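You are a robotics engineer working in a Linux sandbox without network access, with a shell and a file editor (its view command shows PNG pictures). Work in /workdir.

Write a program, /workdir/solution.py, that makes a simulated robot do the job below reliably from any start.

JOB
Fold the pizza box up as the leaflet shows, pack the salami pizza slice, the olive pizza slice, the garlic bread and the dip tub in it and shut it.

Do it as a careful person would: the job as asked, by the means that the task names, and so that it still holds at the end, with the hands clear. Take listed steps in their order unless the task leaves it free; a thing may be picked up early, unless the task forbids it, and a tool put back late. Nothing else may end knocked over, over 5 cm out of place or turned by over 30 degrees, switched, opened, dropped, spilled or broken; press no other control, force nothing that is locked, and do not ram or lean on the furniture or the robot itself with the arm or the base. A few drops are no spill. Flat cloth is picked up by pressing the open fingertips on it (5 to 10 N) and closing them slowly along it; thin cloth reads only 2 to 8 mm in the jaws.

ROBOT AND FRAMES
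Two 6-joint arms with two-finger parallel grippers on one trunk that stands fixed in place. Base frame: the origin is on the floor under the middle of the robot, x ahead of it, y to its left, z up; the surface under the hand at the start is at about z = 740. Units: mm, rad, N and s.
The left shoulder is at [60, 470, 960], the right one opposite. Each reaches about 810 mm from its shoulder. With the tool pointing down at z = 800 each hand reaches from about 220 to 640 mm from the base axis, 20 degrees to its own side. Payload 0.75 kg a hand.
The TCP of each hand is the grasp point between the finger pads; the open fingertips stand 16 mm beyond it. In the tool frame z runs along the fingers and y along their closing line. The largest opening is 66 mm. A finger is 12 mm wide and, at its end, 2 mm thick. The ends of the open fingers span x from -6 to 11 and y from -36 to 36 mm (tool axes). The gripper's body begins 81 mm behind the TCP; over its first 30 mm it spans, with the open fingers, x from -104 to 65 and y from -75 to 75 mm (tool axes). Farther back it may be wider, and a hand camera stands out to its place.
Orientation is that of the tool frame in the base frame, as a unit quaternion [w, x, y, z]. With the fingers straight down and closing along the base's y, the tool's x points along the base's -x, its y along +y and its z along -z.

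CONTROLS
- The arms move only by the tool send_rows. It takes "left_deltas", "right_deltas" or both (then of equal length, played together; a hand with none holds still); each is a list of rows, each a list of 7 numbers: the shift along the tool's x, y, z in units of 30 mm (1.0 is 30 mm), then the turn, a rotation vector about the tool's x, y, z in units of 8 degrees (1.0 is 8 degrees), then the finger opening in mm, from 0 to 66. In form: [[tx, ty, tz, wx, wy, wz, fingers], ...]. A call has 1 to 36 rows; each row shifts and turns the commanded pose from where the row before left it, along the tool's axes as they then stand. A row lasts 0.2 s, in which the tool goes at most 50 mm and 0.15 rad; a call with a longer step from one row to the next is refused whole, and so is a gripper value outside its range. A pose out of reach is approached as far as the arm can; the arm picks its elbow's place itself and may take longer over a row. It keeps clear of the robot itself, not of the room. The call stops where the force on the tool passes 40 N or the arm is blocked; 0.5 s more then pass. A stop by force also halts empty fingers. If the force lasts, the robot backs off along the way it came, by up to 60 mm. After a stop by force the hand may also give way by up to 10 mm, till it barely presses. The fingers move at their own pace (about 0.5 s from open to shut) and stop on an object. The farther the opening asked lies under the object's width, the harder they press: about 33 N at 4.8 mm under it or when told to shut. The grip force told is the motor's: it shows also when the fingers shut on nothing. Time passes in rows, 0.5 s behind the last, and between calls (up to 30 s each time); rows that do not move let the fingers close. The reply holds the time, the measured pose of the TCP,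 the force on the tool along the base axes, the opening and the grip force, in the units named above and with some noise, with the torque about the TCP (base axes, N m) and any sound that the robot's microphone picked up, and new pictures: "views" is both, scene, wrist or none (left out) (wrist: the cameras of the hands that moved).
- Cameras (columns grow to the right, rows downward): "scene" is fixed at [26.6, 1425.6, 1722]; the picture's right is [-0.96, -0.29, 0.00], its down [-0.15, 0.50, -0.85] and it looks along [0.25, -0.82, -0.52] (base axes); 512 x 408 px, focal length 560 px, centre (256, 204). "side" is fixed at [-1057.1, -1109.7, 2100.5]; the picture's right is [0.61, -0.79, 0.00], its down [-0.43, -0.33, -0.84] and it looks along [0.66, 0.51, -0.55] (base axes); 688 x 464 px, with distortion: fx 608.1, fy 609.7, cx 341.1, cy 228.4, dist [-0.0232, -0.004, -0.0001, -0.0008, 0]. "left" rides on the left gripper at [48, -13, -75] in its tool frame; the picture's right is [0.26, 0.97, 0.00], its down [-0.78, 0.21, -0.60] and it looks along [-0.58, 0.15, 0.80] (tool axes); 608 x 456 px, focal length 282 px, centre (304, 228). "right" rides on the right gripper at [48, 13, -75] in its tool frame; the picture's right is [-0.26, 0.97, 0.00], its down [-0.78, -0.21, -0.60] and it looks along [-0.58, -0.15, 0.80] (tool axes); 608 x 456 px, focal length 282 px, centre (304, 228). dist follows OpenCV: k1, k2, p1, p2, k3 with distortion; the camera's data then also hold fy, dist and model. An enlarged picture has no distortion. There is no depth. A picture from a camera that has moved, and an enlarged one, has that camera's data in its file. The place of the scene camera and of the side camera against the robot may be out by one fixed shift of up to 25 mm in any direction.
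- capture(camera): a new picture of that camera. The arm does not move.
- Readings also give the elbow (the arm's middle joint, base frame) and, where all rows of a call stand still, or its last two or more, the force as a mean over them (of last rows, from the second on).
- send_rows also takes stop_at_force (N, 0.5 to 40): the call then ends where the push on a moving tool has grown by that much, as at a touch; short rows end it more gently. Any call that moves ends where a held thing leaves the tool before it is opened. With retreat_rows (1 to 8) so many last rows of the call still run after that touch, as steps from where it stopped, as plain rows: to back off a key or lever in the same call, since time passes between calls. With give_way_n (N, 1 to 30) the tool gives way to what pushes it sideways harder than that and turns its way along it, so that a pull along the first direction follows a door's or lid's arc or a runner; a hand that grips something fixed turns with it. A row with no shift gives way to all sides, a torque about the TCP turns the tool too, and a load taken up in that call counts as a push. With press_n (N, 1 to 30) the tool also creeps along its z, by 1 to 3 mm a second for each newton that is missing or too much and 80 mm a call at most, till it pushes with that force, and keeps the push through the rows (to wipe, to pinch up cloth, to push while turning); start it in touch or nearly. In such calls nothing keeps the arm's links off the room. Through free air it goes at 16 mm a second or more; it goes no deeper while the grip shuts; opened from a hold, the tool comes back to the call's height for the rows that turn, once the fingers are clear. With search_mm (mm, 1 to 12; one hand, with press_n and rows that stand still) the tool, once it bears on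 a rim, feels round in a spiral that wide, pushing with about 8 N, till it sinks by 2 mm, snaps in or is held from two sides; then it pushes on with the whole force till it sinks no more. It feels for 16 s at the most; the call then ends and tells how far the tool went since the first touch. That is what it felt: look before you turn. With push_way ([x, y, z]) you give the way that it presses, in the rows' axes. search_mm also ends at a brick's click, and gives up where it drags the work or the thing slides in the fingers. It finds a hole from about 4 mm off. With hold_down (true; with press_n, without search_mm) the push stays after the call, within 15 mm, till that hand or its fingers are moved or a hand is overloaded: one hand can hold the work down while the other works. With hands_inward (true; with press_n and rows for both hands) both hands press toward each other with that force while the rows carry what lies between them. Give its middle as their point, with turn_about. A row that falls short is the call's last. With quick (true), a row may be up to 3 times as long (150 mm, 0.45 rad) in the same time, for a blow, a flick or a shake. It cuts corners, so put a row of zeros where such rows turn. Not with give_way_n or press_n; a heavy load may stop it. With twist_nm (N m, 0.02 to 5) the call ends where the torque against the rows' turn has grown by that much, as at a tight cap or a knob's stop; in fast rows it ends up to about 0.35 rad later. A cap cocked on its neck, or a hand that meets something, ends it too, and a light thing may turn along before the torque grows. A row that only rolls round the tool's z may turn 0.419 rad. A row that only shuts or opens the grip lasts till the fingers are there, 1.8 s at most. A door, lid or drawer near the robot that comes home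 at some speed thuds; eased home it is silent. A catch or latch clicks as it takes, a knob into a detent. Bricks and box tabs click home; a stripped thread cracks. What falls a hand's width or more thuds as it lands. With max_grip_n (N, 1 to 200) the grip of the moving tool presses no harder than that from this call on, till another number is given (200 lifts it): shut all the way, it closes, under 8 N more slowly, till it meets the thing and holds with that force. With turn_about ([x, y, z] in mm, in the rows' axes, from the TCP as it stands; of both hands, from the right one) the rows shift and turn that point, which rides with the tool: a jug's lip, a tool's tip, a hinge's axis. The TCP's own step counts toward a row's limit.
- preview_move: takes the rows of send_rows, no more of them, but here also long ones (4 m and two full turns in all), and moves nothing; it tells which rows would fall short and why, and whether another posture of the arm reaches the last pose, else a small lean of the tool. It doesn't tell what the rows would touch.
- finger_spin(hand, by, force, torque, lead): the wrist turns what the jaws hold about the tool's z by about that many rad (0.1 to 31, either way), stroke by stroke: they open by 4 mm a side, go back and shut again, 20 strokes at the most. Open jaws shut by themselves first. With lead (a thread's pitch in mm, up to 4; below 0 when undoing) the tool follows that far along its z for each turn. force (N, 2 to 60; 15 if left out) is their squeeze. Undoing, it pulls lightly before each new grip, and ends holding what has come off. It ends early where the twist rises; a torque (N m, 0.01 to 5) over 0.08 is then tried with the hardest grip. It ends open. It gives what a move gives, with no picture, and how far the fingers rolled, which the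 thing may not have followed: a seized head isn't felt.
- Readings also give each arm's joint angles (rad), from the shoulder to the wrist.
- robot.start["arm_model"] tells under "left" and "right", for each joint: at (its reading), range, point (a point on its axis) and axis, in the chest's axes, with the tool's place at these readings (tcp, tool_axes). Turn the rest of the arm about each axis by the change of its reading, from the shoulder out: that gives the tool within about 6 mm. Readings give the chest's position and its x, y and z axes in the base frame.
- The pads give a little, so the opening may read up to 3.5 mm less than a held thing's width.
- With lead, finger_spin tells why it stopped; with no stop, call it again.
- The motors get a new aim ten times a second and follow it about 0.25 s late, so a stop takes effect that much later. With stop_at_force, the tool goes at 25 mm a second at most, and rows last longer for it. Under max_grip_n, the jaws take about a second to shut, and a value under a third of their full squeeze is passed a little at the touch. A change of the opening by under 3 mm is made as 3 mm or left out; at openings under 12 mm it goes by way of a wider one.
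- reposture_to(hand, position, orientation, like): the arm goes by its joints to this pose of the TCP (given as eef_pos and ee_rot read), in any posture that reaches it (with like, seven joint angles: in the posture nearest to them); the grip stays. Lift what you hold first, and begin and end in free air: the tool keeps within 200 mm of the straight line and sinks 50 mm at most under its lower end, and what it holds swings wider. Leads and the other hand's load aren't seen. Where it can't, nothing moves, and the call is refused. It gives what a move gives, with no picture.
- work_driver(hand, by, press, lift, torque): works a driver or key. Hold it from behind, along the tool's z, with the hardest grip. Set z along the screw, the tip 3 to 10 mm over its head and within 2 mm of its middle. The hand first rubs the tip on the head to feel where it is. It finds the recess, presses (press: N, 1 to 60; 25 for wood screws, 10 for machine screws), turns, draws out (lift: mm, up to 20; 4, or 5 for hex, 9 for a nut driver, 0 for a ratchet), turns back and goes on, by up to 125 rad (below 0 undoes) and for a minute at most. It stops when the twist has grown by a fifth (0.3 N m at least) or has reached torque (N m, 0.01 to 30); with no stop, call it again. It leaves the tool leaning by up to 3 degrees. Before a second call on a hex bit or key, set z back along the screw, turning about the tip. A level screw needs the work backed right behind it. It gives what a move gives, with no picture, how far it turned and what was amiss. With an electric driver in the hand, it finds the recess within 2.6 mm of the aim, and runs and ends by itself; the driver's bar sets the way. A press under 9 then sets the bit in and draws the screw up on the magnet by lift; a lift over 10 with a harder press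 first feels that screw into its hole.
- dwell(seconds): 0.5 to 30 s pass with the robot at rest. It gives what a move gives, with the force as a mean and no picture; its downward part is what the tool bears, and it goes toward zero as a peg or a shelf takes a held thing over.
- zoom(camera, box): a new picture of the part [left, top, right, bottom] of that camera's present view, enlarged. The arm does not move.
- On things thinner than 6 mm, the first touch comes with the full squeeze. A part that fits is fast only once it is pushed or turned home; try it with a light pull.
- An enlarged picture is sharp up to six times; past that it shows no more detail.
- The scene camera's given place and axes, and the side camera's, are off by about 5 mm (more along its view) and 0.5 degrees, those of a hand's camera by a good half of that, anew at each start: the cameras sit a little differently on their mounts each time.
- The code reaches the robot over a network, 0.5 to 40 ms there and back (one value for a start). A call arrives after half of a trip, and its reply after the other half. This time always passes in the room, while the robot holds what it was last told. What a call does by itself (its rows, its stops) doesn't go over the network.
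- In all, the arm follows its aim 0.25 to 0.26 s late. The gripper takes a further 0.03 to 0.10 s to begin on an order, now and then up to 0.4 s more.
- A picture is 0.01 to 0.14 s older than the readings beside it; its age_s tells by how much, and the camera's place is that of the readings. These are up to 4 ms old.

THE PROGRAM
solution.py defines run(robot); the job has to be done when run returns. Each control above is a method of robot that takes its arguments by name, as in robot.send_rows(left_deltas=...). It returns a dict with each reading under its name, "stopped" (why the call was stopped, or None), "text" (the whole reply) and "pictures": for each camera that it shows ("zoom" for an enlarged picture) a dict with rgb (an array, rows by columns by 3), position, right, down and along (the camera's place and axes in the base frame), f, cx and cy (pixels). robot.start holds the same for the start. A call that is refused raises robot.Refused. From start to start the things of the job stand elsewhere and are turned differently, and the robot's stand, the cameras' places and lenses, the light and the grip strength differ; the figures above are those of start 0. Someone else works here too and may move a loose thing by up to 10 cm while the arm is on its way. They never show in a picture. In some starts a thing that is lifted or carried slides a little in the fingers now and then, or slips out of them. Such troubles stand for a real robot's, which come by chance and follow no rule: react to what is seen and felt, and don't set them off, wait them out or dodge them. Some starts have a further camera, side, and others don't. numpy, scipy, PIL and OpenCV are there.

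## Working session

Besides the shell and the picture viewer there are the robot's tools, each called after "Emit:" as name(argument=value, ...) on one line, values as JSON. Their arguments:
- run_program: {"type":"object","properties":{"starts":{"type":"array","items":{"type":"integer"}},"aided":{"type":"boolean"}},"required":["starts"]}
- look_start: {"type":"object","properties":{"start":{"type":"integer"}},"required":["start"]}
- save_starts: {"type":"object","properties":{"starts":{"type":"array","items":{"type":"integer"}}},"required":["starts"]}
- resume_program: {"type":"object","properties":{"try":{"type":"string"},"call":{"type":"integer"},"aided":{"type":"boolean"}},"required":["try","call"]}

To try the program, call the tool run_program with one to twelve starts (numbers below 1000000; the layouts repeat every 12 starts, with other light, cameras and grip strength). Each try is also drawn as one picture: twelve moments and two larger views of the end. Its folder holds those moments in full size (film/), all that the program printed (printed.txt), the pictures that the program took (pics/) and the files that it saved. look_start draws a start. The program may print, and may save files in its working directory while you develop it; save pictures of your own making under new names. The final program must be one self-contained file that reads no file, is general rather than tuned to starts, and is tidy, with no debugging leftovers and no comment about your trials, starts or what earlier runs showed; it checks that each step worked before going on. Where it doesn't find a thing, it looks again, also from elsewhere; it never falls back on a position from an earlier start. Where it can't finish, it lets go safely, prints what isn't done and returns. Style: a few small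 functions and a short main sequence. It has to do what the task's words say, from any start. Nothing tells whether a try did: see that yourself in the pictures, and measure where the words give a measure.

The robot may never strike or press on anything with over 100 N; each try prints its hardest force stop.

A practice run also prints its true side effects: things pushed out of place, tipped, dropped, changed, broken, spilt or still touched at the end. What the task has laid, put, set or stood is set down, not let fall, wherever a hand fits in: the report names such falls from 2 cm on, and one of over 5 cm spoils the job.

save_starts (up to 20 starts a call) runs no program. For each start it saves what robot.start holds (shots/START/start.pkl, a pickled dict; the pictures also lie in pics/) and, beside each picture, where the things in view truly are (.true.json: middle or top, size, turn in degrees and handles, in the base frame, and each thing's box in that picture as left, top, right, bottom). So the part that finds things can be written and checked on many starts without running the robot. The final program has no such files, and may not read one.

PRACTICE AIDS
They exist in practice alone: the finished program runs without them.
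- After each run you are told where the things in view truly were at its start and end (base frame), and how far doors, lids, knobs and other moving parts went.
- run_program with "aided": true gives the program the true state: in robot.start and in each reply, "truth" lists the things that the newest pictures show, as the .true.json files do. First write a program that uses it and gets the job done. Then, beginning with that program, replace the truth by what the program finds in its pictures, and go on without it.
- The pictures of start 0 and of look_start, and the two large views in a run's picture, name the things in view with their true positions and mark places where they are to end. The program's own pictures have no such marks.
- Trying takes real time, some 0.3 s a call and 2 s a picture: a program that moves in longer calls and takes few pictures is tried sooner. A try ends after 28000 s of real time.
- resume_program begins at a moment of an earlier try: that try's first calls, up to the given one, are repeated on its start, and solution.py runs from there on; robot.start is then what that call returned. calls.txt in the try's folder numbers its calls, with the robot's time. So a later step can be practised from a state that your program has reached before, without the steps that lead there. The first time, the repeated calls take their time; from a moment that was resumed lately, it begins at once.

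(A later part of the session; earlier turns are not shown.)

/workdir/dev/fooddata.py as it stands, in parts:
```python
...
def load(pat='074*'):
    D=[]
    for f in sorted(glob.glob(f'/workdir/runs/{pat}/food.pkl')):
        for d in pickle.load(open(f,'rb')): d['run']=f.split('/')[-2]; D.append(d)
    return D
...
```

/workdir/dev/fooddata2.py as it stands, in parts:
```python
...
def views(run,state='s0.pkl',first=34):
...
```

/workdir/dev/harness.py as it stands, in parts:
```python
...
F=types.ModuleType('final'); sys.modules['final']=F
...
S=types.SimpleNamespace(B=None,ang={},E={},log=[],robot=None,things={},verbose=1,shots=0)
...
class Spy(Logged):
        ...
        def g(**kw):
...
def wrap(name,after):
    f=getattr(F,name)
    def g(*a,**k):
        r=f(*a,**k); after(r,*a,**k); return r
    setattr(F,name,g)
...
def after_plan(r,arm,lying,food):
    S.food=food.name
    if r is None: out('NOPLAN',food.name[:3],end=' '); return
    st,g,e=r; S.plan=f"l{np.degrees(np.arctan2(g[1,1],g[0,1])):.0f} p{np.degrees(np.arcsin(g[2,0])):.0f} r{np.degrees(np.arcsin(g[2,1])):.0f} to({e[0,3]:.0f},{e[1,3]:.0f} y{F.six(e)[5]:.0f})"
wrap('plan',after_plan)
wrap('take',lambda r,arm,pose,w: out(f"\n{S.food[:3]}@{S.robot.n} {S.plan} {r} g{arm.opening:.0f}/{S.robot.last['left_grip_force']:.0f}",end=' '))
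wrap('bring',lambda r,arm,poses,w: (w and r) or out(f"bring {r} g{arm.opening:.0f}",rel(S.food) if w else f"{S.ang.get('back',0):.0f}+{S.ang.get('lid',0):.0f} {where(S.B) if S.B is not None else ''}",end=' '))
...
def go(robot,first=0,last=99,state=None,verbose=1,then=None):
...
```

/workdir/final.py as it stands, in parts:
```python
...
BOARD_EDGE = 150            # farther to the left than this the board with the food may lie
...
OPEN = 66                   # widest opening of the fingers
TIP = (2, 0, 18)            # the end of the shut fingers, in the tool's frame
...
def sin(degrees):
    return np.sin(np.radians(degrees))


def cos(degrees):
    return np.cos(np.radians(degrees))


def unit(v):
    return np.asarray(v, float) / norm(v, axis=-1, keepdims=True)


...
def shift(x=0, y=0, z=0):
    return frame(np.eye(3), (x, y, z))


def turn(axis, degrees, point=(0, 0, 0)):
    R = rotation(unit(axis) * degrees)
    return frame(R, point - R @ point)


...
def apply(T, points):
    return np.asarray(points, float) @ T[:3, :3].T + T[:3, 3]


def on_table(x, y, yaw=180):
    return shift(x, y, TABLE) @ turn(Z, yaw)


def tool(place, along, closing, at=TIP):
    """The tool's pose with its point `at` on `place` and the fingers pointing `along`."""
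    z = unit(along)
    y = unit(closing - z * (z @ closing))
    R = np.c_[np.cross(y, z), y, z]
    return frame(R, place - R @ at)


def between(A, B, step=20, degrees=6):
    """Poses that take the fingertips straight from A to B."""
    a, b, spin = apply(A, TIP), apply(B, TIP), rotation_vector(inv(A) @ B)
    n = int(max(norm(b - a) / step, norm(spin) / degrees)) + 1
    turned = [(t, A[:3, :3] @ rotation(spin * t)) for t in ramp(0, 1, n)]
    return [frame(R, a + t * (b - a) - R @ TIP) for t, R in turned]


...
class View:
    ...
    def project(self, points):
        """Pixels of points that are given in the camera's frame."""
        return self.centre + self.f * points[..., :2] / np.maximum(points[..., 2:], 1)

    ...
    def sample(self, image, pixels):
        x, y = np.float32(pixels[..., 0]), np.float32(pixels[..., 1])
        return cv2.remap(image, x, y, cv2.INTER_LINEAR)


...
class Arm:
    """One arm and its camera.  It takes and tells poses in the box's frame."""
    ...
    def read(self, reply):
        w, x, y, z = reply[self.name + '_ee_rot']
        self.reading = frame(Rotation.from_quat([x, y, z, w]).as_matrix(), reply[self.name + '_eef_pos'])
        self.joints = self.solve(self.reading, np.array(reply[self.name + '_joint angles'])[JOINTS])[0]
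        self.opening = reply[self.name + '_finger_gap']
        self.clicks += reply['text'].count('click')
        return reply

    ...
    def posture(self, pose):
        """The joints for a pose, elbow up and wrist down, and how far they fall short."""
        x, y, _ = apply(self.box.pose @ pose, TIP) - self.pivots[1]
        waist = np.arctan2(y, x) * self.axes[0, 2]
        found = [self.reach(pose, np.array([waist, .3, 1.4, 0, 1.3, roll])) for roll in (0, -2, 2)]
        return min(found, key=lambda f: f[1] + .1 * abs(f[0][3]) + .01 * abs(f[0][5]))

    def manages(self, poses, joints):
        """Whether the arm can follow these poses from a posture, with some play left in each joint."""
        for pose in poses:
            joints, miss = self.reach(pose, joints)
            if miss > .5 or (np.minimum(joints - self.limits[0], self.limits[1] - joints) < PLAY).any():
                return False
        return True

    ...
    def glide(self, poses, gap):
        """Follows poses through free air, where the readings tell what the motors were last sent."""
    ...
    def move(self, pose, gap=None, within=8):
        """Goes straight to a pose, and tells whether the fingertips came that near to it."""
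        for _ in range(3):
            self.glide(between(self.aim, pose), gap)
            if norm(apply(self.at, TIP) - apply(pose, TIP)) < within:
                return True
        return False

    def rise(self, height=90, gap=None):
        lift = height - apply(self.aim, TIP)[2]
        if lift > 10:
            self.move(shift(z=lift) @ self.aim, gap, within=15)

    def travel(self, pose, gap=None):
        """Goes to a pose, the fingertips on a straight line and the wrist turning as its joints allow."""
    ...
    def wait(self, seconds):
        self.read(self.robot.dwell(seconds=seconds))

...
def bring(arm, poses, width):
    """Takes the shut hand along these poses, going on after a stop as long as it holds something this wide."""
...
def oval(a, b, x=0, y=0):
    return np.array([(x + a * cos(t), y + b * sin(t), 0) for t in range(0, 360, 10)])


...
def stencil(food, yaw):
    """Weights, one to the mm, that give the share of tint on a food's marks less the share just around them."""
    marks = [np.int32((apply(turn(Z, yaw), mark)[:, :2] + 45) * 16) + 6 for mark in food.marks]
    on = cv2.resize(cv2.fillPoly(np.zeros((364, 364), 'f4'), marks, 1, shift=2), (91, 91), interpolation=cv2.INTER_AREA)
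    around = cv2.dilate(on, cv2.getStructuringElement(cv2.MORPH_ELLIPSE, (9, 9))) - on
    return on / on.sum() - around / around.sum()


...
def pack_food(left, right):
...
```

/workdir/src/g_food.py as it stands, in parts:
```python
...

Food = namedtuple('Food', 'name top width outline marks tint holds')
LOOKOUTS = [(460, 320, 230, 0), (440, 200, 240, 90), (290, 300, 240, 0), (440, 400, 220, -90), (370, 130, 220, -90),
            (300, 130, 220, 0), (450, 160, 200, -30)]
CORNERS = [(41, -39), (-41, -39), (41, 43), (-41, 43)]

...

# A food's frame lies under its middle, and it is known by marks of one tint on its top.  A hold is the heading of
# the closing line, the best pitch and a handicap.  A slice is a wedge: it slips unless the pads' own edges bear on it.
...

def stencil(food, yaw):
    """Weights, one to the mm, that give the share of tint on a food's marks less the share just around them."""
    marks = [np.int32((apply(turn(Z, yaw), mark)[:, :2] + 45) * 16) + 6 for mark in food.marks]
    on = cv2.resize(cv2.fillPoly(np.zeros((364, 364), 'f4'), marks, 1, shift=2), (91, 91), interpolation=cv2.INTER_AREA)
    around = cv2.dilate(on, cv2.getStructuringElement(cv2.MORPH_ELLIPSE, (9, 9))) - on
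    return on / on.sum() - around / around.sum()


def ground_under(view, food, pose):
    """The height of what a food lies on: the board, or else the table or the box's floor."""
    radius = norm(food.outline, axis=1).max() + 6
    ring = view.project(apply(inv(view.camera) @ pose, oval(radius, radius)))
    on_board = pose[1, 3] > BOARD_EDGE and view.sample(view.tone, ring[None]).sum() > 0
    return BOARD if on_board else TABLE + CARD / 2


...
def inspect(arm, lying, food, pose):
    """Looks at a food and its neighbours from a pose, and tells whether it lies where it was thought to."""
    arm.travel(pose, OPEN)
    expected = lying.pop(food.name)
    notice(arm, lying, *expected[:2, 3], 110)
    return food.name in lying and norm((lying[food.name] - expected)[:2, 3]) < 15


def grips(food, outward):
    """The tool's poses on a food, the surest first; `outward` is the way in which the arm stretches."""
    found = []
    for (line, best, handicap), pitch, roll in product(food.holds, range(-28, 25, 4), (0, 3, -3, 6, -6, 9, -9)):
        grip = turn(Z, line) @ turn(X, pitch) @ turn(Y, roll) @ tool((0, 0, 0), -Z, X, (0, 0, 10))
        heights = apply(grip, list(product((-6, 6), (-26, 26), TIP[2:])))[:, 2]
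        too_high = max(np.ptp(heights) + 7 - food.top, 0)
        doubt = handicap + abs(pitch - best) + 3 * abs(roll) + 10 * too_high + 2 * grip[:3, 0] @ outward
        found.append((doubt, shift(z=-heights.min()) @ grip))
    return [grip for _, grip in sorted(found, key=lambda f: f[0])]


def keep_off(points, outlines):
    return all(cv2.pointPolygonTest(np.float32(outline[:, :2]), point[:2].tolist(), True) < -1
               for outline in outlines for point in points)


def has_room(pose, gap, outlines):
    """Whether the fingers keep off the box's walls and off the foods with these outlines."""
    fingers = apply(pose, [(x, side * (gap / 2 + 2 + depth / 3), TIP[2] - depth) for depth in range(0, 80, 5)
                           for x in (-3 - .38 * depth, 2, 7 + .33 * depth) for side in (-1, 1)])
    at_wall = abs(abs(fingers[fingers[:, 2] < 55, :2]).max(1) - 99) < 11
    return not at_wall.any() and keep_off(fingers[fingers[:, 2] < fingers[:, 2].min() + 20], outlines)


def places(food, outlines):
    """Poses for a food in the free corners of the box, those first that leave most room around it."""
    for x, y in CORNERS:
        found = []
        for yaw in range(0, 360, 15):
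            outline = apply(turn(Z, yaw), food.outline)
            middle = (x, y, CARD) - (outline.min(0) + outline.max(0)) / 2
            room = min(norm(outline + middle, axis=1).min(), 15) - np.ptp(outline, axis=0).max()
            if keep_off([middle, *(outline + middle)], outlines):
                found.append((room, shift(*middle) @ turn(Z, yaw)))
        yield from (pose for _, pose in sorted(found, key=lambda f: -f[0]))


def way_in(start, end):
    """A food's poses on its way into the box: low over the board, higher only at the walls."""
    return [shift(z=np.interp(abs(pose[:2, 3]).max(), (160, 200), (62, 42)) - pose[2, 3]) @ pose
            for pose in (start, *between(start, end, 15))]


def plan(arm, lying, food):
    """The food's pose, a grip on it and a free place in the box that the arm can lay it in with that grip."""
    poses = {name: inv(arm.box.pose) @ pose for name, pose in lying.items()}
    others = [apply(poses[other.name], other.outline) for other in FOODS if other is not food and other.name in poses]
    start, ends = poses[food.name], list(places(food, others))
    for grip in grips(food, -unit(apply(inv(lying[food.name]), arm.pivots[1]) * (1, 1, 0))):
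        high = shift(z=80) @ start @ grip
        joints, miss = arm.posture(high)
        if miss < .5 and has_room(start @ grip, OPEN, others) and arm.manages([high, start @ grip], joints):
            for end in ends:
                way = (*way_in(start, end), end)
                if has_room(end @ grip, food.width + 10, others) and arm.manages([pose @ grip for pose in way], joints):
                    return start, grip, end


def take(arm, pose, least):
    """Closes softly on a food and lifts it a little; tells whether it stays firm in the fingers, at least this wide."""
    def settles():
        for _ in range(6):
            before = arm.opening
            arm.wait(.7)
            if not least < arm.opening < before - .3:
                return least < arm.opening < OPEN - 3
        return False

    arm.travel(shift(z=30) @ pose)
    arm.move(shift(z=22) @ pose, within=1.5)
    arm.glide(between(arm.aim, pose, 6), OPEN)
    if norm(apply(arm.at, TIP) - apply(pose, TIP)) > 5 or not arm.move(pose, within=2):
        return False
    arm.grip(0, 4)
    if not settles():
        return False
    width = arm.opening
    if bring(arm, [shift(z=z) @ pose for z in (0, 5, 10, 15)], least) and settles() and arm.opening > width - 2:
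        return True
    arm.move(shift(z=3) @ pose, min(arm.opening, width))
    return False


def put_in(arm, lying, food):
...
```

Emit:
run_program(starts=[20,21,18], aided=true)

```text
start 20: the program ran to its end; ended at 324 s after 236 calls; force stops 0; side effects: none; picture: runs/082_start20/film.png
truly, at the start (base frame, mm): pizza box middle [399.0, -27.0, 741.0], turned -175.0 degrees; salami pizza slice middle [669.0, 290.0, 762.0], turned -174.0 degrees; pizza box inside top [400.0, -28.0, 743.0], turned -175.0 degrees; olive pizza slice middle [577.0, 267.0, 762.0], turned 1.0 degrees; garlic bread middle [485.0, 272.0, 761.0], turned 99.0 degrees; dip tub middle [407.0, 268.0, 763.0], turned 93.0 degrees; pizza box right side middle [279.0, -37.0, 741.0], turned to 0.0 degrees (shut 90.0, open 0.0); pizza box right front ear middle [268.0, 90.0, 741.0], turned to -0.0 degrees (shut 90.0, open 0.0); pizza board middle [547.0, 275.0, 746.0], turned 93.0 degrees; pizza box right back ear middle [290.0, -162.0, 741.0], turned to 0.0 degrees (shut 90.0, open 0.0); pizza box front wall middle [388.0, 99.0, 741.0], turned to -0.0 degrees (shut 90.0, open 0.0); pizza box wall top middle [386.0, 126.0, 741.0], turned to 0.0 degrees (shut 90.0, open 0.0); pizza box back wall middle [410.0, -152.0, 741.0], turned to -0.0 degrees (shut 90.0, open 0.0); pizza box inner wall middle [384.0, 153.0, 741.0], turned to 0.0 degrees (shut 90.0, open 0.0); pizza box left side middle [520.0, -16.0, 741.0], turned to 0.0 degrees (shut 90.0, open 0.0); pizza box left front ear middle [508.0, 111.0, 741.0], turned to -0.0 degrees (shut 90.0, open 0.0)
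truly, at the end (base frame, mm): pizza box middle [354.0, -154.0, 741.0], turned 179.0 degrees; salami pizza slice middle [665.0, 287.0, 762.0], turned -174.0 degrees; pizza box inside top [354.0, -156.0, 743.0], turned 179.0 degrees; olive pizza slice middle [572.0, 272.0, 762.0], turned 2.0 degrees; garlic bread middle [481.0, 270.0, 761.0], turned 99.0 degrees; dip tub middle [402.0, 266.0, 763.0], turned 93.0 degrees; pizza board middle [543.0, 273.0, 746.0], turned 93.0 degrees; pizza box lid middle [351.0, -401.0, 741.0], turned to -0.0 degrees (shut 90.0, open 0.0); pizza box lid flap middle [349.0, -517.0, 742.0], turned to 0.3 degrees (shut 90.0, open 0.0); pizza box left lid wing middle [462.0, -405.0, 742.0], turned to 0.5 degrees (shut 90.0, open 0.0); pizza box right lid wing middle [240.0, -402.0, 742.0], turned to 0.2 degrees (shut 90.0, open 0.0); pizza box back wall middle [353.0, -280.0, 741.0], turned to 0.0 degrees (shut 90.0, open 0.0); pizza box left front ear middle [477.0, -29.0, 742.0], turned to 0.0 degrees (shut 90.0, open 0.0); pizza box left back ear middle [473.0, -281.0, 742.0], turned to 0.3 degrees (shut 90.0, open 0.0); pizza box inner wall middle [357.0, 26.0, 742.0], turned to 0.0 degrees (shut 90.0, open 0.0); pizza box right back ear middle [232.0, -278.0, 742.0], turned to 0.1 degrees (shut 90.0, open 0.0)
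truly, parts that move: pizza box right side turns from 90 (shut) to 0 (open) degrees: 0 at the start, 0 to 0.2 on the way, 0.2 at the end; pizza box right front ear turns from 90 (shut) to 0 (open) degrees: -0 at the start, -0 to -0 on the way, 0 at the end; pizza box right back ear turns from 90 (shut) to 0 (open) degrees: 0 at the start, 0 to 0.1 on the way, 0.1 at the end; pizza box front wall turns from 90 (shut) to 0 (open) degrees: -0 at the start, -0 to 0.2 on the way, 0.1 at the end; pizza box wall top turns from 90 (shut) to 0 (open) degrees: 0 at the start, 0 to 0 on the way, 0 at the end; pizza box back wall turns from 90 (shut) to 0 (open) degrees: -0 at the start, -0.1 to 0.1 on the way, 0 at the end; pizza box inner wall turns from 90 (shut) to 0 (open) degrees: 0 at the start, 0 to 0 on the way, 0 at the end; pizza box left side turns from 90 (shut) to 0 (open) degrees: 0 at the start, 0 to 0.4 on the way, 0.4 at the end
[e8,-4,0] 
== s0 @47 (354,-154,179) 

 1 20 -1 15 1,0,-1 -1,-0,-1 (-225,-230,12 y-180 t0) | 59.0/4 54.3/9 51.5/2 51.2/2 UP 50.7/2 (-217,-227,24 y-176 t1) 
 -1 20 -1 15 -0,-0,-0 -1,1,-1 (-225,-226,12 y-176 t0) | 60.3/7 58.2/3 58.2/3 58.2/2 UP 58.0/2 (-221,-228,25 y-177 t1) 
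 1 20 1 15 -2,-0,1 1,1,-2 (-218,-232,12 y178 t0) | 60.3/8 57.2/3 57.2/3 57.2/4 UP 57.2/4 (-219,-233,29 y178 t1) 
 -1 20 1 15 -1,-1,1 -0,0,0 (-230,-228,12 y-179 t0) | 61.9/2 61.1/3 61.1/1 60.6/2 UP 60.1/2 (-226,-229,25 y-179 t11) 
 1 20 -1 0 1,-0,-0 1,1,-0 (-225,-231,12 y-180 t0) | 61.1/0 60.3/2 60.3/1 60.3/2 UP 60.3/2 (-226,-232,31 y-180 t0) 
 -1 20 -1 0 0,-0,-1 -0,1,-0 (-233,-236,12 y179 t0) | 59.8/8 58.0/2 58.0/3 58.0/3 UP 58.0/2 (-232,-236,28 y179 t0) 
 1 14 -1 15 0,1,1 1,1,-0 (-225,-232,12 y-180 t0) | 59.3/4 56.9/10 56.7/3 56.7/3 UP 56.7/3 (-225,-232,29 y-178 t3) 
 -1 26 -1 15 1,0,-1 -0,1,0 (-230,-236,12 y-178 t0) | 62.9/9 60.1/2 59.8/3 59.8/2 UP 59.8/2 (-228,-239,25 y-178 t0) 239s

start 21: the program ran to its end; ended at 298 s after 216 calls; force stops 0; side effects: none; picture: runs/082_start21/film.png
truly, at the start (base frame, mm): pizza box middle [313.0, -106.0, 741.0], turned 143.0 degrees; salami pizza slice middle [485.0, 385.0, 762.0], turned -142.0 degrees; pizza box inside top [312.0, -107.0, 743.0], turned 143.0 degrees; olive pizza slice middle [419.0, 316.0, 762.0], turned 33.0 degrees; garlic bread middle [339.0, 271.0, 761.0], turned 131.0 degrees; dip tub middle [275.0, 226.0, 763.0], turned 125.0 degrees; pizza box right front ear middle [294.0, 69.0, 741.0], turned to 0.0 degrees (shut 90.0, open 0.0); pizza box right side middle [217.0, -33.0, 741.0], turned to 0.0 degrees (shut 90.0, open 0.0); pizza box front wall middle [389.0, -5.0, 741.0], turned to -0.0 degrees (shut 90.0, open 0.0); pizza box wall top middle [406.0, 17.0, 741.0], turned to -0.0 degrees (shut 90.0, open 0.0); pizza box inner wall middle [422.0, 38.0, 741.0], turned to -0.0 degrees (shut 90.0, open 0.0); pizza board middle [390.0, 307.0, 746.0], turned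 125.0 degrees; pizza box right back ear middle [142.0, -133.0, 741.0], turned to 0.0 degrees (shut 90.0, open 0.0); pizza box left front ear middle [486.0, -76.0, 741.0], turned to -0.0 degrees (shut 90.0, open 0.0); pizza box back wall middle [238.0, -206.0, 741.0], turned to -0.0 degrees (shut 90.0, open 0.0); pizza box left side middle [410.0, -178.0, 741.0], turned to 0.0 degrees (shut 90.0, open 0.0)
truly, at the end (base frame, mm): pizza box middle [380.0, -107.0, 741.0], turned 142.0 degrees; salami pizza slice middle [484.0, 385.0, 762.0], turned -142.0 degrees; pizza box inside top [379.0, -108.0, 743.0], turned 142.0 degrees; olive pizza slice middle [420.0, 316.0, 762.0], turned 32.0 degrees; garlic bread middle [338.0, 271.0, 761.0], turned 131.0 degrees; dip tub middle [274.0, 226.0, 763.0], turned 125.0 degrees; pizza board middle [389.0, 307.0, 746.0], turned 125.0 degrees; pizza box right front ear middle [365.0, 68.0, 742.0], turned to 0.0 degrees (shut 90.0, open 0.0); pizza box left lid wing middle [312.0, -371.0, 742.0], turned to 0.0 degrees (shut 90.0, open 0.0); pizza box inner wall middle [492.0, 34.0, 742.0], turned to -0.0 degrees (shut 90.0, open 0.0); pizza box left back ear middle [397.0, -280.0, 742.0], turned to 0.1 degrees (shut 90.0, open 0.0); pizza box wall top middle [475.0, 13.0, 742.0], turned to 0.0 degrees (shut 90.0, open 0.0); pizza box front wall middle [458.0, -8.0, 742.0], turned to 0.0 degrees (shut 90.0, open 0.0); pizza box lid middle [227.0, -300.0, 742.0], turned to -0.0 degrees (shut 90.0, open 0.0); pizza box lid flap middle [155.0, -391.0, 741.0], turned to 0.0 degrees (shut 90.0, open 0.0); pizza box back wall middle [302.0, -205.0, 742.0], turned to 0.0 degrees (shut 90.0, open 0.0)
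truly, parts that move: pizza box right front ear turns from 90 (shut) to 0 (open) degrees: 0 at the start, 0 to 0 on the way, 0 at the end; pizza box right side turns from 90 (shut) to 0 (open) degrees: 0 at the start, 0 to 0.1 on the way, 0.1 at the end; pizza box front wall turns from 90 (shut) to 0 (open) degrees: -0 at the start, -0 to -0 on the way, 0 at the end; pizza box wall top turns from 90 (shut) to 0 (open) degrees: -0 at the start, -0 to -0 on the way, 0 at the end; pizza box inner wall turns from 90 (shut) to 0 (open) degrees: -0 at the start, -0 to -0 on the way, -0 at the end; pizza box right back ear turns from 90 (shut) to 0 (open) degrees: 0 at the start, 0 to 0.2 on the way, 0.2 at the end; pizza box left front ear turns from 90 (shut) to 0 (open) degrees: -0 at the start, -0 to -0 on the way, -0 at the end; pizza box back wall turns from 90 (shut) to 0 (open) degrees: -0 at the start, -0 to 0.1 on the way, 0 at the end
[e-4,5,1] 
== s0 @33 (380,-107,142) 

 1 20 -1 15 -0,-0,-1 0,0,-0 (-69,-284,12 y-148 t0) | 60.9/2 59.1/3 57.9/2 57.3/4 UP 57.0/3 (-69,-286,31 y-148 t0) 
 -1 20 -1 15 0,-1,-1 0,-1,-1 (-72,-292,12 y-147 t0) | 62.4/3 60.0/3 58.5/3 58.2/2 UP 57.3/3 (-70,-292,31 y-148 t0) 
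 1 20 1 15 1,0,-1 1,-0,-1 (-64,-281,12 y-147 t0) | 61.8/2 60.0/3 58.8/2 57.9/3 UP 57.9/3 (-67,-281,31 y-147 t1) 
 -1 20 1 15 1,1,-1 -0,-1,-0 (-77,-286,12 y-149 t0) | 61.8/2 59.4/2 58.2/2 57.3/4 UP 56.7/2 (-75,-283,30 y-149 t0) 
 1 20 -1 0 -0,0,1 -0,1,1 (-71,-284,12 y-149 t0) | 64.2/3 64.2/3 64.2/2 64.5/3 UP 59.1/2 (-69,-286,30 y-150 t1) 
 -1 20 -1 0 -1,1,-0 -1,-1,-1 (-72,-293,12 y-147 t0) | 61.5/3 59.7/3 58.8/2 57.9/3 UP 57.9/3 (-71,-292,31 y-147 t1) 
 1 14 -1 15 -1,2,1 1,0,0 (-58,-287,12 y-146 t0) | 62.1/4 60.6/2 59.1/3 58.5/4 UP 57.9/3 (-58,-288,29 y-147 t0) 
 -1 26 -1 15 0,-0,-0 0,-2,-1 (-76,-288,12 y-149 t0) | 57.6/4 55.5/2 54.3/3 53.7/2 UP 52.8/2 (-75,-289,31 y-149 t0) 220s

start 18: the program ran to its end; ended at 356 s after 257 calls; force stops 0; side effects: none; picture: runs/082_start18/film.png
truly, at the start (base frame, mm): pizza box middle [447.0, -327.0, 741.0], turned -173.0 degrees; salami pizza slice middle [643.0, 251.0, 762.0], turned 166.0 degrees; pizza box inside top [448.0, -328.0, 743.0], turned -173.0 degrees; olive pizza slice middle [548.0, 261.0, 762.0], turned -19.0 degrees; garlic bread middle [463.0, 297.0, 761.0], turned 79.0 degrees; dip tub middle [388.0, 320.0, 763.0], turned 73.0 degrees; pizza board middle [523.0, 278.0, 746.0], turned 73.0 degrees; pizza box inner wall middle [424.0, -148.0, 741.0], turned to 0.0 degrees (shut 90.0, open 0.0); pizza box right front ear middle [311.0, -216.0, 741.0], turned to -0.0 degrees (shut 90.0, open 0.0); pizza box wall top middle [428.0, -175.0, 741.0], turned to -0.0 degrees (shut 90.0, open 0.0); pizza box front wall middle [431.0, -202.0, 741.0], turned to -0.0 degrees (shut 90.0, open 0.0); pizza box left front ear middle [550.0, -185.0, 741.0], turned to -0.0 degrees (shut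 90.0, open 0.0); pizza box right side middle [328.0, -342.0, 741.0], turned to 0.0 degrees (shut 90.0, open 0.0); pizza box left side middle [567.0, -311.0, 741.0], turned to 0.0 degrees (shut 90.0, open 0.0)
truly, at the end (base frame, mm): pizza box middle [350.0, -157.0, 741.0], turned 179.0 degrees; salami pizza slice middle [641.0, 248.0, 762.0], turned 166.0 degrees; pizza box inside top [350.0, -159.0, 743.0], turned 179.0 degrees; olive pizza slice middle [544.0, 264.0, 762.0], turned -16.0 degrees; garlic bread middle [462.0, 295.0, 761.0], turned 79.0 degrees; dip tub middle [387.0, 318.0, 763.0], turned 73.0 degrees; pizza board middle [522.0, 276.0, 746.0], turned 73.0 degrees; pizza box lid middle [346.0, -403.0, 741.0], turned to -0.0 degrees (shut 90.0, open 0.0); pizza box lid flap middle [344.0, -519.0, 742.0], turned to 0.2 degrees (shut 90.0, open 0.0); pizza box left lid wing middle [457.0, -408.0, 742.0], turned to 0.5 degrees (shut 90.0, open 0.0); pizza box right lid wing middle [235.0, -405.0, 742.0], turned to 0.3 degrees (shut 90.0, open 0.0); pizza box back wall middle [348.0, -283.0, 741.0], turned to 0.0 degrees (shut 90.0, open 0.0); pizza box inner wall middle [353.0, 23.0, 742.0], turned to 0.0 degrees (shut 90.0, open 0.0); pizza box left front ear middle [472.0, -32.0, 742.0], turned to 0.1 degrees (shut 90.0, open 0.0); pizza box left back ear middle [468.0, -284.0, 742.0], turned to 0.2 degrees (shut 90.0, open 0.0); pizza box wall top middle [352.0, -4.0, 742.0], turned to 0.0 degrees (shut 90.0, open 0.0)
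truly, parts that move: pizza box inner wall turns from 90 (shut) to 0 (open) degrees: 0 at the start, 0 to 0 on the way, 0 at the end; pizza box right front ear turns from 90 (shut) to 0 (open) degrees: -0 at the start, -0 to -0 on the way, 0 at the end; pizza box wall top turns from 90 (shut) to 0 (open) degrees: -0 at the start, -0 to -0 on the way, 0 at the end; pizza box front wall turns from 90 (shut) to 0 (open) degrees: -0 at the start, -0 to -0 on the way, 0 at the end; pizza box left front ear turns from 90 (shut) to 0 (open) degrees: -0 at the start, -0 to 0.1 on the way, 0.1 at the end; pizza box right side turns from 90 (shut) to 0 (open) degrees: 0 at the start, 0 to 0.2 on the way, 0.2 at the end; pizza box left side turns from 90 (shut) to 0 (open) degrees: 0 at the start, 0 to 0.2 on the way, 0.2 at the end; pizza box right back ear turns from 90 (shut) to 0 (open) degrees: 0 at the start, 0 to 0.2 on the way, 0.2 at the end
[e0,-5,2] [e-1,-4,2] [e1,-6,2] 
== s0 @70 (350,-157,179) 

 1 20 -1 15 -0,0,1 1,3,0 (-194,-223,12 y161 t0) | 63.7/2 59.8/2 59.8/2 59.8/2 UP 59.5/2 (-196,-228,22 y161 t1) 
 -1 20 -1 15 -1,0,1 -0,1,1 (-199,-227,12 y160 t0) | 62.5/10 58.5/9 57.1/3 57.1/4 UP 57.1/3 (-197,-229,25 y160 t1) 
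 1 20 1 15 1,1,-1 1,1,-0 (-188,-228,12 y159 t0) | 60.5/0 55.6/10 56.2/4 56.2/4 UP 56.2/5 (-191,-230,28 y159 t1) 
 -1 20 1 15 -2,0,-1 -0,1,0 (-202,-220,12 y160 t0) | 60.7/8 56.8/3 56.9/3 56.9/3 UP 56.9/3 (-202,-224,28 y160 t0) 
 1 20 -1 0 1,-0,-2 1,0,-2 (-194,-221,12 y162 t0) | 60.2/8 57.5/4 57.3/4 57.3/3 UP 57.3/3 (-198,-222,34 y162 t5) 
 -1 20 -1 0 -0,-0,0 -0,1,0 (-205,-227,12 y160 t0) | 62.1/8 58.5/8 57.7/3 57.7/3 UP 57.7/3 (-205,-229,28 y161 t1) 
 1 14 -1 15 0,-1,1 -0,-1,1 (-192,-227,12 y161 t0) | 61.0/4 57.5/1 54.7/9 54.9/4 UP 54.9/4 (-189,-227,27 y163 t1) 
 -1 26 -1 15 -1,0,1 -1,-0,1 (-200,-225,12 y164 t0) | 60.5/1 57.3/10 57.3/2 57.3/2 UP 57.3/3 (-197,-224,27 y165 t1) 270s
```

```bash
cd /workdir; cat dev/fooddata2.py; cat dev/plantest.py; cat dev/build.py
```

```text
"""views of the left camera from earlier runs, with calibrated cameras"""
import sys,glob,json,os; sys.path.insert(0,'/workdir/dev')
from harness import *
import cv2
def views(run,state='s0.pkl',first=34):
    d=f'/workdir/runs/{run}'
    left,right,B,ang,E,things,n=pickle.load(open(f'{d}/{state}','rb'))
    r=np.array([.26,.97,0]); j0=json.load(open('/workdir/start0/pics/000_left.json'))
    p0=pickle.load(open('/workdir/shots/0/start.pkl','rb')); w,x,y,z=p0['left_ee_rot']
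    mount=F.inv(F.frame(F.Rotation.from_quat([x,y,z,w]).as_matrix(),p0['left_eef_pos']))@F.camera_frame(p0['pictures']['left'])
    for f in sorted(glob.glob(d+'/pics/*left.json'),key=lambda f:int(os.path.basename(f).split('_')[0])):
        k=int(os.path.basename(f).split('_')[0])
        if k<first: continue
        j=json.load(open(f)); T=F.camera_frame(j)@F.inv(mount)
        x,y,_=T[:3,3]-left.pivots[1]; wa=np.arctan2(y,x)*left.axes[0,2]
        q=min((left.solve(T,np.array([wa,.3,1.4,0,1.3,ro])) for ro in (0,-2,2)),key=lambda f:f[1]+.1*abs(f[0][3]))[0]
        j['rgb']=cv2.imread(f[:-4]+'png')[...,::-1]
        yield k,F.View(j,left.camera(q)),left.pose(q),things
def top(v,x,y,z,half,s,im=None):
    g=np.arange(-half,half,1/s); P=np.dstack([*np.meshgrid(x+g,y-g),np.full((len(g),len(g)),z)])
    return v.sample(v.rgb if im is None else im,v.project(F.apply(F.inv(v.camera),P)))
import sys,json,glob; sys.path.insert(0,'/workdir/dev')
from harness import *
st=pickle.load(open('/workdir/shots/0/start.pkl','rb'))
R=types.SimpleNamespace(start=st)
for s in range(12):
    T={}
    for f in glob.glob(f'/workdir/shots/{s}/pics/*.true.json'):
        for t in json.load(open(f))['things']: T[t['name']]=t
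    box=F.SimpleNamespace(pose=F.on_table(float(sys.argv[1]),30),angles={}); a=F.Arm(R,'left',box)
    lying={f.name:F.shift(*T[f.name]['centre'][:2],752)@F.turn(F.Z,T[f.name]['yaw']) for f in F.FOODS}; row=[]; t0=time.time()
    for f in F.FOODS:
        r=F.plan(a,lying,f)
        if r is None: row.append(f.name[:3]+' FAIL'); continue
        lying[f.name]=box.pose@r[2]; row.append(f.name[:3]+' '+S.plan)
    print(s,' | '.join(row),f'{time.time()-t0:.0f}s')
import glob
def build():
    s='\n\n'.join(open(f).read().strip('\n')+'\n' for f in sorted(glob.glob('/workdir/src/*.py')))
    open('/workdir/final.py','w').write(s); return s
if __name__=='__main__': print(len(build().split('\n')),'lines')
```

```bash
cd /workdir; cat > dev/groundtest.py <<'E'
import sys; sys.path.insert(0,'/workdir/dev')
from fooddata2 import *
from numpy.linalg import inv,norm
def match(view,food,x,y,reach,ground,yaws):
    steps=np.arange(-reach-45,reach+46)
    plane=np.dstack([*np.meshgrid(x+steps,y+steps),np.full((len(steps),)*2,ground)])
    pixels=view.project(F.apply(inv(view.camera),plane+food.top*F.Z))
    tint=food.tint(*cv2.split(view.sample(view.rgb,pixels)+1e-3))
    found=[(cv2.minMaxLoc(cv2.matchTemplate(tint,F.stencil(food,yaw),cv2.TM_CCORR)),yaw) for yaw in yaws]
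    (_,score,_,(c,r)),yaw=max(found,key=lambda f:f[0][1])
    return score,yaw,F.shift(*plane[r+45,c+45])@F.turn(F.Z,yaw)
rows=[]
for run in sys.argv[1:]:
    n=pickle.load(open(f'/workdir/runs/{run}/s0.pkl','rb'))[-1]
    for k,v,T,things in list(views(run,first=n+12))[:24]:
        tip=F.apply(T,F.TIP)
        if tip[1]<150: continue
        for food in F.FOODS:
            s,yaw,pose=match(v,food,*tip[:2],110,752,range(0,360,10))
            if s<.5: continue
            sc=[match(v,food,*pose[:2,3],20,g,range(yaw-6,yaw+7))[0] for g in (752,741.5)]
            rad=norm(food.outline,axis=1).max()+6
            t=v.sample(v.tone,v.project(F.apply(inv(v.camera)@pose,F.oval(rad,rad)))[None])[0]
            rows.append((food.name[:3],norm(tip[:2]-pose[:2,3])<40,tip[2]-752,sc[0],sc[0]-sc[1],(t>0).sum()/max(1,(abs(t)>0).sum())))
for f in ('sal','oli','gar','dip'):
    for near in (True,False):
        r=np.array([x[2:] for x in rows if x[0]==f and x[1]==near])
        if len(r): print(f,near,len(r),'score',np.percentile(r[:,1]*100,(0,10,50)),'diff',np.percentile(r[:,2]*100,(0,10,50,90)),'share',np.percentile(r[:,3]*100,(0,10,50)))
E
python3 dev/groundtest.py 080_start18 080_start20 080_start23 081_start20 082_start21 079_start3 078_start13
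```

```text
sal True 49 score [83.6 84.6 88.1] diff [-0.4  1.5  9.6 20.9] share [22.7 61.1 78.3]
sal False 29 score [52.7 57.  75.5] diff [-9.3 -4.6 -2.7 10.2] share [33.3 74.1 84.6]
oli True 43 score [55.4 60.2 81.8] diff [-7.1 -1.3  7.1 17.3] share [59.1 77.  94.1]
oli False 58 score [52.1 55.2 75.7] diff [-11.1  -1.    3.2  10.6] share [55.6 75.  98.3]
gar True 7 score [60.8 72.  89.1] diff [ 1.8  8.  12.3 19.5] share [ 87.9  90.2 100. ]
gar False 32 score [51.1 58.3 89.7] diff [-12.  -10.9   4.1  21.3] share [ 72.   91.1 100. ]
dip True 4 score [60.4 62.9 69.1] diff [-3.2 -2.  12.8 38.7] share [57.1 60.  76.4]
dip False 3 score [70.4 71.3 75.1] diff [ 2.6  7.2 26.  27.7] share [63.9 64.4 66.7]
```

```bash
cd /workdir; python3 - <<'E'
p='src/g_food.py'; s=open(p).read()
def rep(a,b):
    global s
    assert s.count(a)==1,(s.count(a),a); s=s.replace(a,b)
rep("Food = namedtuple('Food', 'name top width outline marks tint holds')","Food = namedtuple('Food', 'name top width outline marks tint holds run_up')")
a=s.index("# A food's frame lies under"); b=s.index("def stencil")
s=s[:a]+'''# A food's frame lies under its middle, and it is known by marks of one tint on its top.  A hold is the middle and
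# the heading of the closing line.  A slice is too wide at its crust and slips from a grip on both straight sides,
# so the open fingers take a run-up along one side and the crust, which are more nearly parallel, till they jam.
SLICE = np.array([(0, -42, 0)] + [(82 * sin(t), 82 * cos(t) - 42, 0) for t in range(-28, 29, 7)])
SLICE_HOLDS = [(-5.5, 11.5, 132), (5.5, 11.5, -132)]
SALAMI = [oval(9.5, 9.5, x, y) for x, y in ((-11, 8), (15.5, 10), (1, -14))]
OLIVES = [oval(5.3, 5.3, x, y) for x, y in ((-17.5, 10), (-1, 13), (16, 11.5), (-7, -4), (8, -2.5), (0, -19.5))]
FOODS = [Food('salami pizza slice', 15, 58, SLICE, SALAMI, red, SLICE_HOLDS, 18),
         Food('olive pizza slice', 16.5, 58, SLICE, OLIVES, black, SLICE_HOLDS, 18),
         Food('garlic bread', 19, 42, oval(39, 23), [oval(36, 20.5)], pale, [(0, 0, 90), (0, 0, 270)], 0),
         Food('dip tub', 21.5, 42, oval(23, 23), [oval(23, 23)], green, [(0, 0, a) for a in range(0, 360, 30)], 0)]


'''+s[b:]
rep('''    ring = view.project(apply(inv(view.camera) @ pose, oval(radius, radius)))
    on_board = pose[1, 3] > BOARD_EDGE and view.sample(view.tone, ring[None]).sum() > 0
''','''    ring = view.sample(view.tone, view.project(apply(inv(view.camera) @ pose, oval(radius, radius)))[None])
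    on_board = pose[1, 3] > BOARD_EDGE and (ring > 0).sum() > .3 * (ring < 0).sum()
''')
a=s.index("def grips("); b=s.index("def keep_off")
s=s[:a]+'''def grips(food, outward):
    """The tool's poses before and at each grip on a food, the surest first; the arm stretches `outward`."""
    found = []
    for (x, y, line), way, pitch, roll in product(food.holds, (X, -X), range(-12, 37, 6), (0, 4, -4, 8, -8)):
        hold, hand = shift(x, y) @ turn(Z, line), turn(X, pitch) @ turn(Y, roll) @ tool((0, 0, 0), -Z, way, (0, 0, 13))
        heights = apply(hand, list(product((-6, 6), (-food.width / 2, food.width / 2), TIP[2:])))[:, 2]
        entry, grip = (hold @ shift(0, -back, 3.5 - heights.min()) @ hand for back in (food.run_up, 0))
        too_high = max(np.ptp(heights) + 9 - food.top, 0)
        found.append((abs(pitch - 2) + 2 * abs(roll) + 6 * too_high + 2 * grip[:3, 0] @ outward, entry, grip))
    return [poses for _, *poses in sorted(found, key=lambda f: f[0])]


'''+s[b:]
a=s.index("def has_room("); b=s.index("def places")
s=s[:a]+'''def has_room(poses, gap, outlines):
    """Whether at these poses the fingers keep off the box's walls and off the foods with these outlines."""
    fingers = [(x, side * (gap / 2 + 2 + depth / 3), TIP[2] - depth) for depth in range(0, 80, 5)
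               for x in (-3 - .38 * depth, 2, 7 + .33 * depth) for side in (-1, 1)]
    fingers = np.concatenate([apply(pose, fingers) for pose in poses])
    at_wall = abs(abs(fingers[fingers[:, 2] < 55, :2]).max(1) - 99) < 11
    return not at_wall.any() and keep_off(fingers[fingers[:, 2] < fingers[:, 2].min() + 17], outlines)


'''+s[b:]
a=s.index("def plan(")
s=s[:a]+'''def plan(arm, lying, food):
    """The food's pose, a free place for it in the box, and the entry and grip with which the arm can lay it there."""
    poses = {name: inv(arm.box.pose) @ pose for name, pose in lying.items()}
    others = [apply(poses[other.name], other.outline) for other in FOODS if other is not food and other.name in poses]
    start, ends = poses[food.name], list(places(food, others))
    for hand in grips(food, -unit(apply(inv(lying[food.name]), arm.pivots[1]) * (1, 1, 0))):
        high = shift(z=70) @ start @ hand[0]
        joints, miss = arm.posture(high)
        if miss < .5 and has_room(start @ hand, OPEN, others) and arm.manages([high, *start @ hand], joints):
            for end in ends:
                way = [pose @ hand[1] for pose in (*way_in(start, end), end)]
                if has_room(end @ hand, min(food.width + 14, OPEN), others) and arm.manages(way, joints):
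                    return start, end, *hand


def take(arm, entry, grip, least):
    """Closes softly on a food and lifts it a little; tells whether it stays in the fingers, at least this wide."""
    arm.travel(shift(z=30) @ entry)
    arm.move(shift(z=22) @ entry, within=1.5)
    arm.glide(between(arm.aim, entry, 6), OPEN)
    if not (arm.move(entry, within=2) or arm.move(entry, within=4)):
        return False
    arm.glide(between(entry, grip, 4), OPEN)
    arm.move(grip, within=2)
    arm.grip(0, 4)
    arm.wait(2)
    if least < arm.opening and bring(arm, [shift(z=z) @ grip for z in (0, 5, 10, 15)], least):
        arm.wait(1)
    return least < arm.opening < OPEN - 3 or not arm.move(grip, within=2) and False


def put_in(arm, lying, food):
    """One try at laying a food in the box; tells whether there was a way to try."""
    arm.rise(70)
    for height in (70, 35, 0):
        way = plan(arm, lying, food)
        if way is None:
            return False
        start, end, entry, grip = way
        if height and not inspect(arm, lying, food, shift(z=height) @ start @ entry):
            return True
    least = food.width - 9
    if take(arm, start @ entry, start @ grip, least) and bring(arm, [pose @ grip for pose in way_in(start, end)], least):
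        arm.move(shift(z=25) @ end @ grip, within=2)
        arm.move(shift(z=1) @ end @ grip, within=2)
    lying[food.name] = arm.pose(arm.joints) @ inv(grip)
    arm.grip(min(max(arm.opening, food.width) + 14, OPEN))
    arm.move(arm.aim @ inv(grip) @ entry)
    arm.rise(75)
    inspect(arm, lying, food, shift(z=10) @ arm.aim)
    return True


def is_packed(box, lying, food):
    if food.name not in lying:
        return False
    return abs(apply(shift(y=-2) @ inv(box.pose) @ lying[food.name], food.outline)[:, :2]).max() < 88
'''
s=s.replace("CORNERS = [(41, -39), (-41, -39), (41, 43), (-41, 43)]","CORNERS = [(40, -38), (-40, -38), (40, 42), (-40, 42)]")
open(p,'w').write(s)
p='dev/harness.py'; s=open(p).read()
rep("st,g,e=r;","st,e,_,g=r;")
rep("wrap('take',lambda r,arm,pose,w:","wrap('take',lambda r,arm,e,pose,w:")
open(p,'w').write(s)
p='dev/plantest.py'; s=open(p).read()
rep("box.pose@r[2]","box.pose@r[1]")
open(p,'w').write(s)
E
python3 dev/plantest.py 335
```

```text
0 sal l-132 p0 r0 to(50,-48 y45) | oli l48 p0 r0 to(-30,-48 y45) | gar l-90 p0 r0 to(40,42 y0) | dip l-60 p0 r0 to(-40,42 y60) 1s
1 sal l48 p0 r0 to(50,-48 y45) | oli l-132 p0 r0 to(-30,-48 y45) | gar l90 p0 r0 to(40,42 y0) | dip l180 p0 r0 to(-40,42 y0) 1s
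2 sal l-132 p0 r0 to(50,-48 y45) | oli l48 p0 r0 to(-30,-48 y45) | gar l-90 p0 r0 to(40,42 y0) | dip l-60 p0 r0 to(-40,42 y60) 1s
3 sal l132 p0 r0 to(30,-48 y-45) | oli l-48 p0 r0 to(-50,-48 y-45) | gar l-90 p0 r0 to(40,42 y0) | dip l-150 p0 r0 to(-40,42 y60) 1s
4 sal l-132 p-12 r0 to(50,-48 y45) | oli l48 p0 r0 to(-30,-48 y45) | gar l-90 p0 r0 to(40,42 y0) | dip l-60 p0 r0 to(-40,42 y60) 2s
5 sal l-132 p0 r0 to(50,-48 y45) | oli l48 p0 r0 to(-30,-48 y45) | gar l-90 p0 r0 to(40,42 y0) | dip l-60 p0 r0 to(-40,42 y60) 1s
6 sal l-48 p-18 r0 to(45,-52 y60) | oli l48 p0 r0 to(-30,-48 y45) | gar l-90 p0 r0 to(40,42 y0) | dip l0 p0 r0 to(-40,42 y0) 2s
7 sal l48 p0 r0 to(50,-48 y45) | oli l-132 p0 r0 to(-30,-48 y45) | gar l90 p0 r0 to(40,42 y0) | dip l180 p-24 r0 to(-40,42 y15) 17s
8 sal l-50 p-18 r-8 to(-30,-48 y45) | oli l48 p0 r0 to(50,-48 y45) | gar l-90 p0 r0 to(40,42 y0) | dip l-30 p0 r0 to(-40,42 y30) 7s
9 sal l-132 p0 r0 to(50,-48 y45) | oli l48 p0 r0 to(-30,-48 y45) | gar l-90 p0 r0 to(40,42 y0) | dip l-90 p0 r0 to(-40,42 y0) 1s
10 sal l-132 p0 r0 to(50,-48 y45) | oli l48 p0 r0 to(-30,-48 y45) | gar l-90 p0 r0 to(40,42 y0) | dip l-30 p0 r0 to(-40,42 y30) 1s
NOPLAN sal 11 sal FAIL | oli l48 p0 r0 to(50,-48 y45) | gar l-90 p0 r0 to(-40,-38 y-135) | dip l-60 p0 r0 to(40,42 y60) 8s
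```

```bash
cd /workdir; cat > tmp/p11.py <<'E'
import sys,json,glob; sys.path.insert(0,'/workdir/dev')
from harness import *
from numpy.linalg import inv,norm
st=pickle.load(open('/workdir/shots/0/start.pkl','rb'))
R=types.SimpleNamespace(start=st)
for s in (11,8,6,4):
    T={}
    for f in glob.glob(f'/workdir/shots/{s}/pics/*.true.json'):
        for t in json.load(open(f))['things']: T[t['name']]=t
    box=F.SimpleNamespace(pose=F.on_table(335,30),angles={}); a=F.Arm(R,'left',box)
    lying={f.name:F.shift(*T[f.name]['centre'][:2],752)@F.turn(F.Z,T[f.name]['yaw']) for f in F.FOODS}
    food=F.FOODS[0]; start=inv(box.pose)@lying[food.name]; outw=-F.unit(F.apply(inv(lying[food.name]),a.pivots[1])*(1,1,0))
    print(s,norm((lying[food.name][:3,3]-a.pivots[1])[:2]),outw)
    others=[F.apply(inv(box.pose)@lying[o.name],o.outline) for o in F.FOODS[1:]]
    n=0
    for hand in F.grips(food,outw):
        high=F.shift(z=70)@start@hand[0]; j,miss=a.posture(high); g=hand[1]
        low=a.manages([*start@hand],j)
        if miss<.5 or low:
            print(f"  l{np.degrees(np.arctan2(g[1,1],g[0,1])):.0f} p{np.degrees(np.arcsin(g[2,0])):.0f} r{np.degrees(np.arcsin(g[2,1])):.0f}",round(miss,1),F.has_room(start@hand,66,others),a.manages([high],j),low,np.round(j,2)); n+=1
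            if n>7: break
E
python3 tmp/p11.py
```

```text
11 651.7768022874088 [-0.9  0.5 -0. ]
8 635.0440929573316 [-0.9  0.4 -0. ]
  l-49 p-18 r-4 0.0 True False False [ 0.4  1.2  0.3 -0.3  1.5  1.2]
  l131 p18 r4 0.0 True False False [ 0.4  1.2  0.3 -0.3  1.5 -1.9]
  l-48 p-36 r0 0.0 True True False [ 0.5  1.2  0.5 -0.6  1.4  1.4]
  l132 p36 r0 0.0 True True False [ 0.5  1.2  0.5 -0.6  1.4 -1.7]
  l-50 p-24 r-4 0.0 True True False [ 0.5  1.1  0.5 -0.4  1.4  1.3]
  l130 p24 r4 0.0 True True False [ 0.5  1.1  0.5 -0.4  1.3 -1.8]
  l-50 p-12 r-8 0.0 True True False [ 0.4  1.1  0.5 -0.1  1.4  1.2]
  l130 p12 r8 0.0 True True False [ 0.4  1.1  0.5 -0.1  1.4 -1.9]
6 622.7760432129676 [-1.   0.1 -0. ]
  l-48 p-12 r0 0.0 True True False [ 0.5  1.1  0.5 -0.2  1.4  1. ]
  l-48 p-6 r-4 0.0 True True False [ 0.4  1.1  0.5 -0.   1.4  0.9]
  l132 p12 r0 0.0 True True False [ 0.5  1.1  0.6 -0.2  1.4 -2.2]
  l-132 p-12 r0 0.0 True False False [ 0.3  1.1  0.4  0.1  1.4 -0.6]
  l132 p6 r4 0.0 True True False [ 0.4  1.1  0.5 -0.   1.4 -2.2]
  l-48 p-18 r0 0.0 True True True [ 0.5  1.   0.7 -0.3  1.3  1. ]
  l48 p12 r0 0.0 True False False [0.3 1.1 0.4 0.1 1.4 2.5]
  l132 p18 r0 0.0 True True True [ 0.5  1.   0.7 -0.3  1.2 -2.1]
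4 602.5761362682728 [-0.7  0.7 -0. ]
  l-48 p0 r-4 0.0 True False False [0.2 1.2 0.3 0.  1.6 1.6]
  l132 p0 r4 0.0 True False False [ 0.2  1.2  0.3  0.   1.6 -1.6]
  l-48 p-6 r-4 0.0 True False False [ 0.2  1.2  0.3 -0.1  1.6  1.6]
  l-132 p-12 r0 0.0 True True True [ 0.2  1.   0.7 -0.   1.2  0.1]
  l132 p6 r4 0.0 True False False [ 0.2  1.2  0.3 -0.1  1.6 -1.6]
  l-133 p-12 r-4 0.0 True True True [0.2 1.  0.7 0.1 1.2 0. ]
  l-131 p-12 r4 0.0 True True True [ 0.2  1.   0.7 -0.1  1.3  0.1]
  l49 p12 r-4 0.0 True False False [ 0.2  1.   0.7 -0.1  1.3 -3. ]
```

```bash
cd /workdir; python3 - <<'E'
p='src/g_food.py'; s=open(p).read()
def rep(a,b):
    global s
    assert s.count(a)==1,(s.count(a),a); s=s.replace(a,b)
rep("range(-12, 37, 6)","range(-30, 31, 6)")
rep("way, (0, 0, 13))","way, (0, 0, 10))")
s=s.replace("SLICE_HOLDS, 18)","SLICE_HOLDS, 20)")
rep('''    if least < arm.opening and bring(arm, [shift(z=z) @ grip for z in (0, 5, 10, 15)], least):
        arm.wait(1)
    return least < arm.opening < OPEN - 3 or not arm.move(grip, within=2) and False
''','''    if least < arm.opening and bring(arm, [shift(z=z) @ grip for z in (0, 5, 10, 15)], least):
        arm.wait(1)
        if least < arm.opening < OPEN - 3:
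            return True
        arm.move(grip, arm.opening, within=2)
    return False
''')
open(p,'w').write(s)
E
python3 dev/plantest.py 335 | grep -E '^(4|6|7|8|11|NO)'
cat > solution.py <<'E'
import sys; sys.path.insert(0,'/workdir/dev')
from harness import *
import harness
def then(left,right):
    left.box.pose=F.on_table(345,30); S.B=S.E['left']@left.box.pose; harness.boxframe=lambda r,B:B
    def hover(arm,pose,*a,**k): arm.rise(80); arm.travel(pose,66)
    F.hover=hover
    F.pack_food(left,right)
def run(robot): go(robot,0,0,None,verbose=1,then=then)
E
```

```text
4 sal l-132 p-12 r0 to(50,-48 y45) | oli l48 p0 r0 to(-30,-48 y45) | gar l-90 p0 r0 to(40,42 y0) | dip l-60 p0 r0 to(-40,42 y60) 1s
6 sal l-48 p-18 r0 to(45,-52 y60) | oli l48 p0 r0 to(-30,-48 y45) | gar l-90 p0 r0 to(40,42 y0) | dip l0 p0 r0 to(-40,42 y0) 2s
7 sal l48 p0 r0 to(50,-48 y45) | oli l-132 p0 r0 to(-30,-48 y45) | gar l90 p0 r0 to(40,42 y0) | dip l180 p-24 r0 to(-40,42 y15) 18s
8 sal l-132 p-18 r0 to(50,-48 y45) | oli l48 p0 r0 to(-30,-48 y45) | gar l-90 p0 r0 to(40,42 y0) | dip l-30 p0 r0 to(-40,42 y30) 3s
11 sal l-130 p-24 r4 to(50,-28 y135) | oli l48 p0 r0 to(-30,-48 y45) | gar l-90 p0 r0 to(40,42 y0) | dip l-60 p0 r0 to(-40,42 y60) 7s
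```

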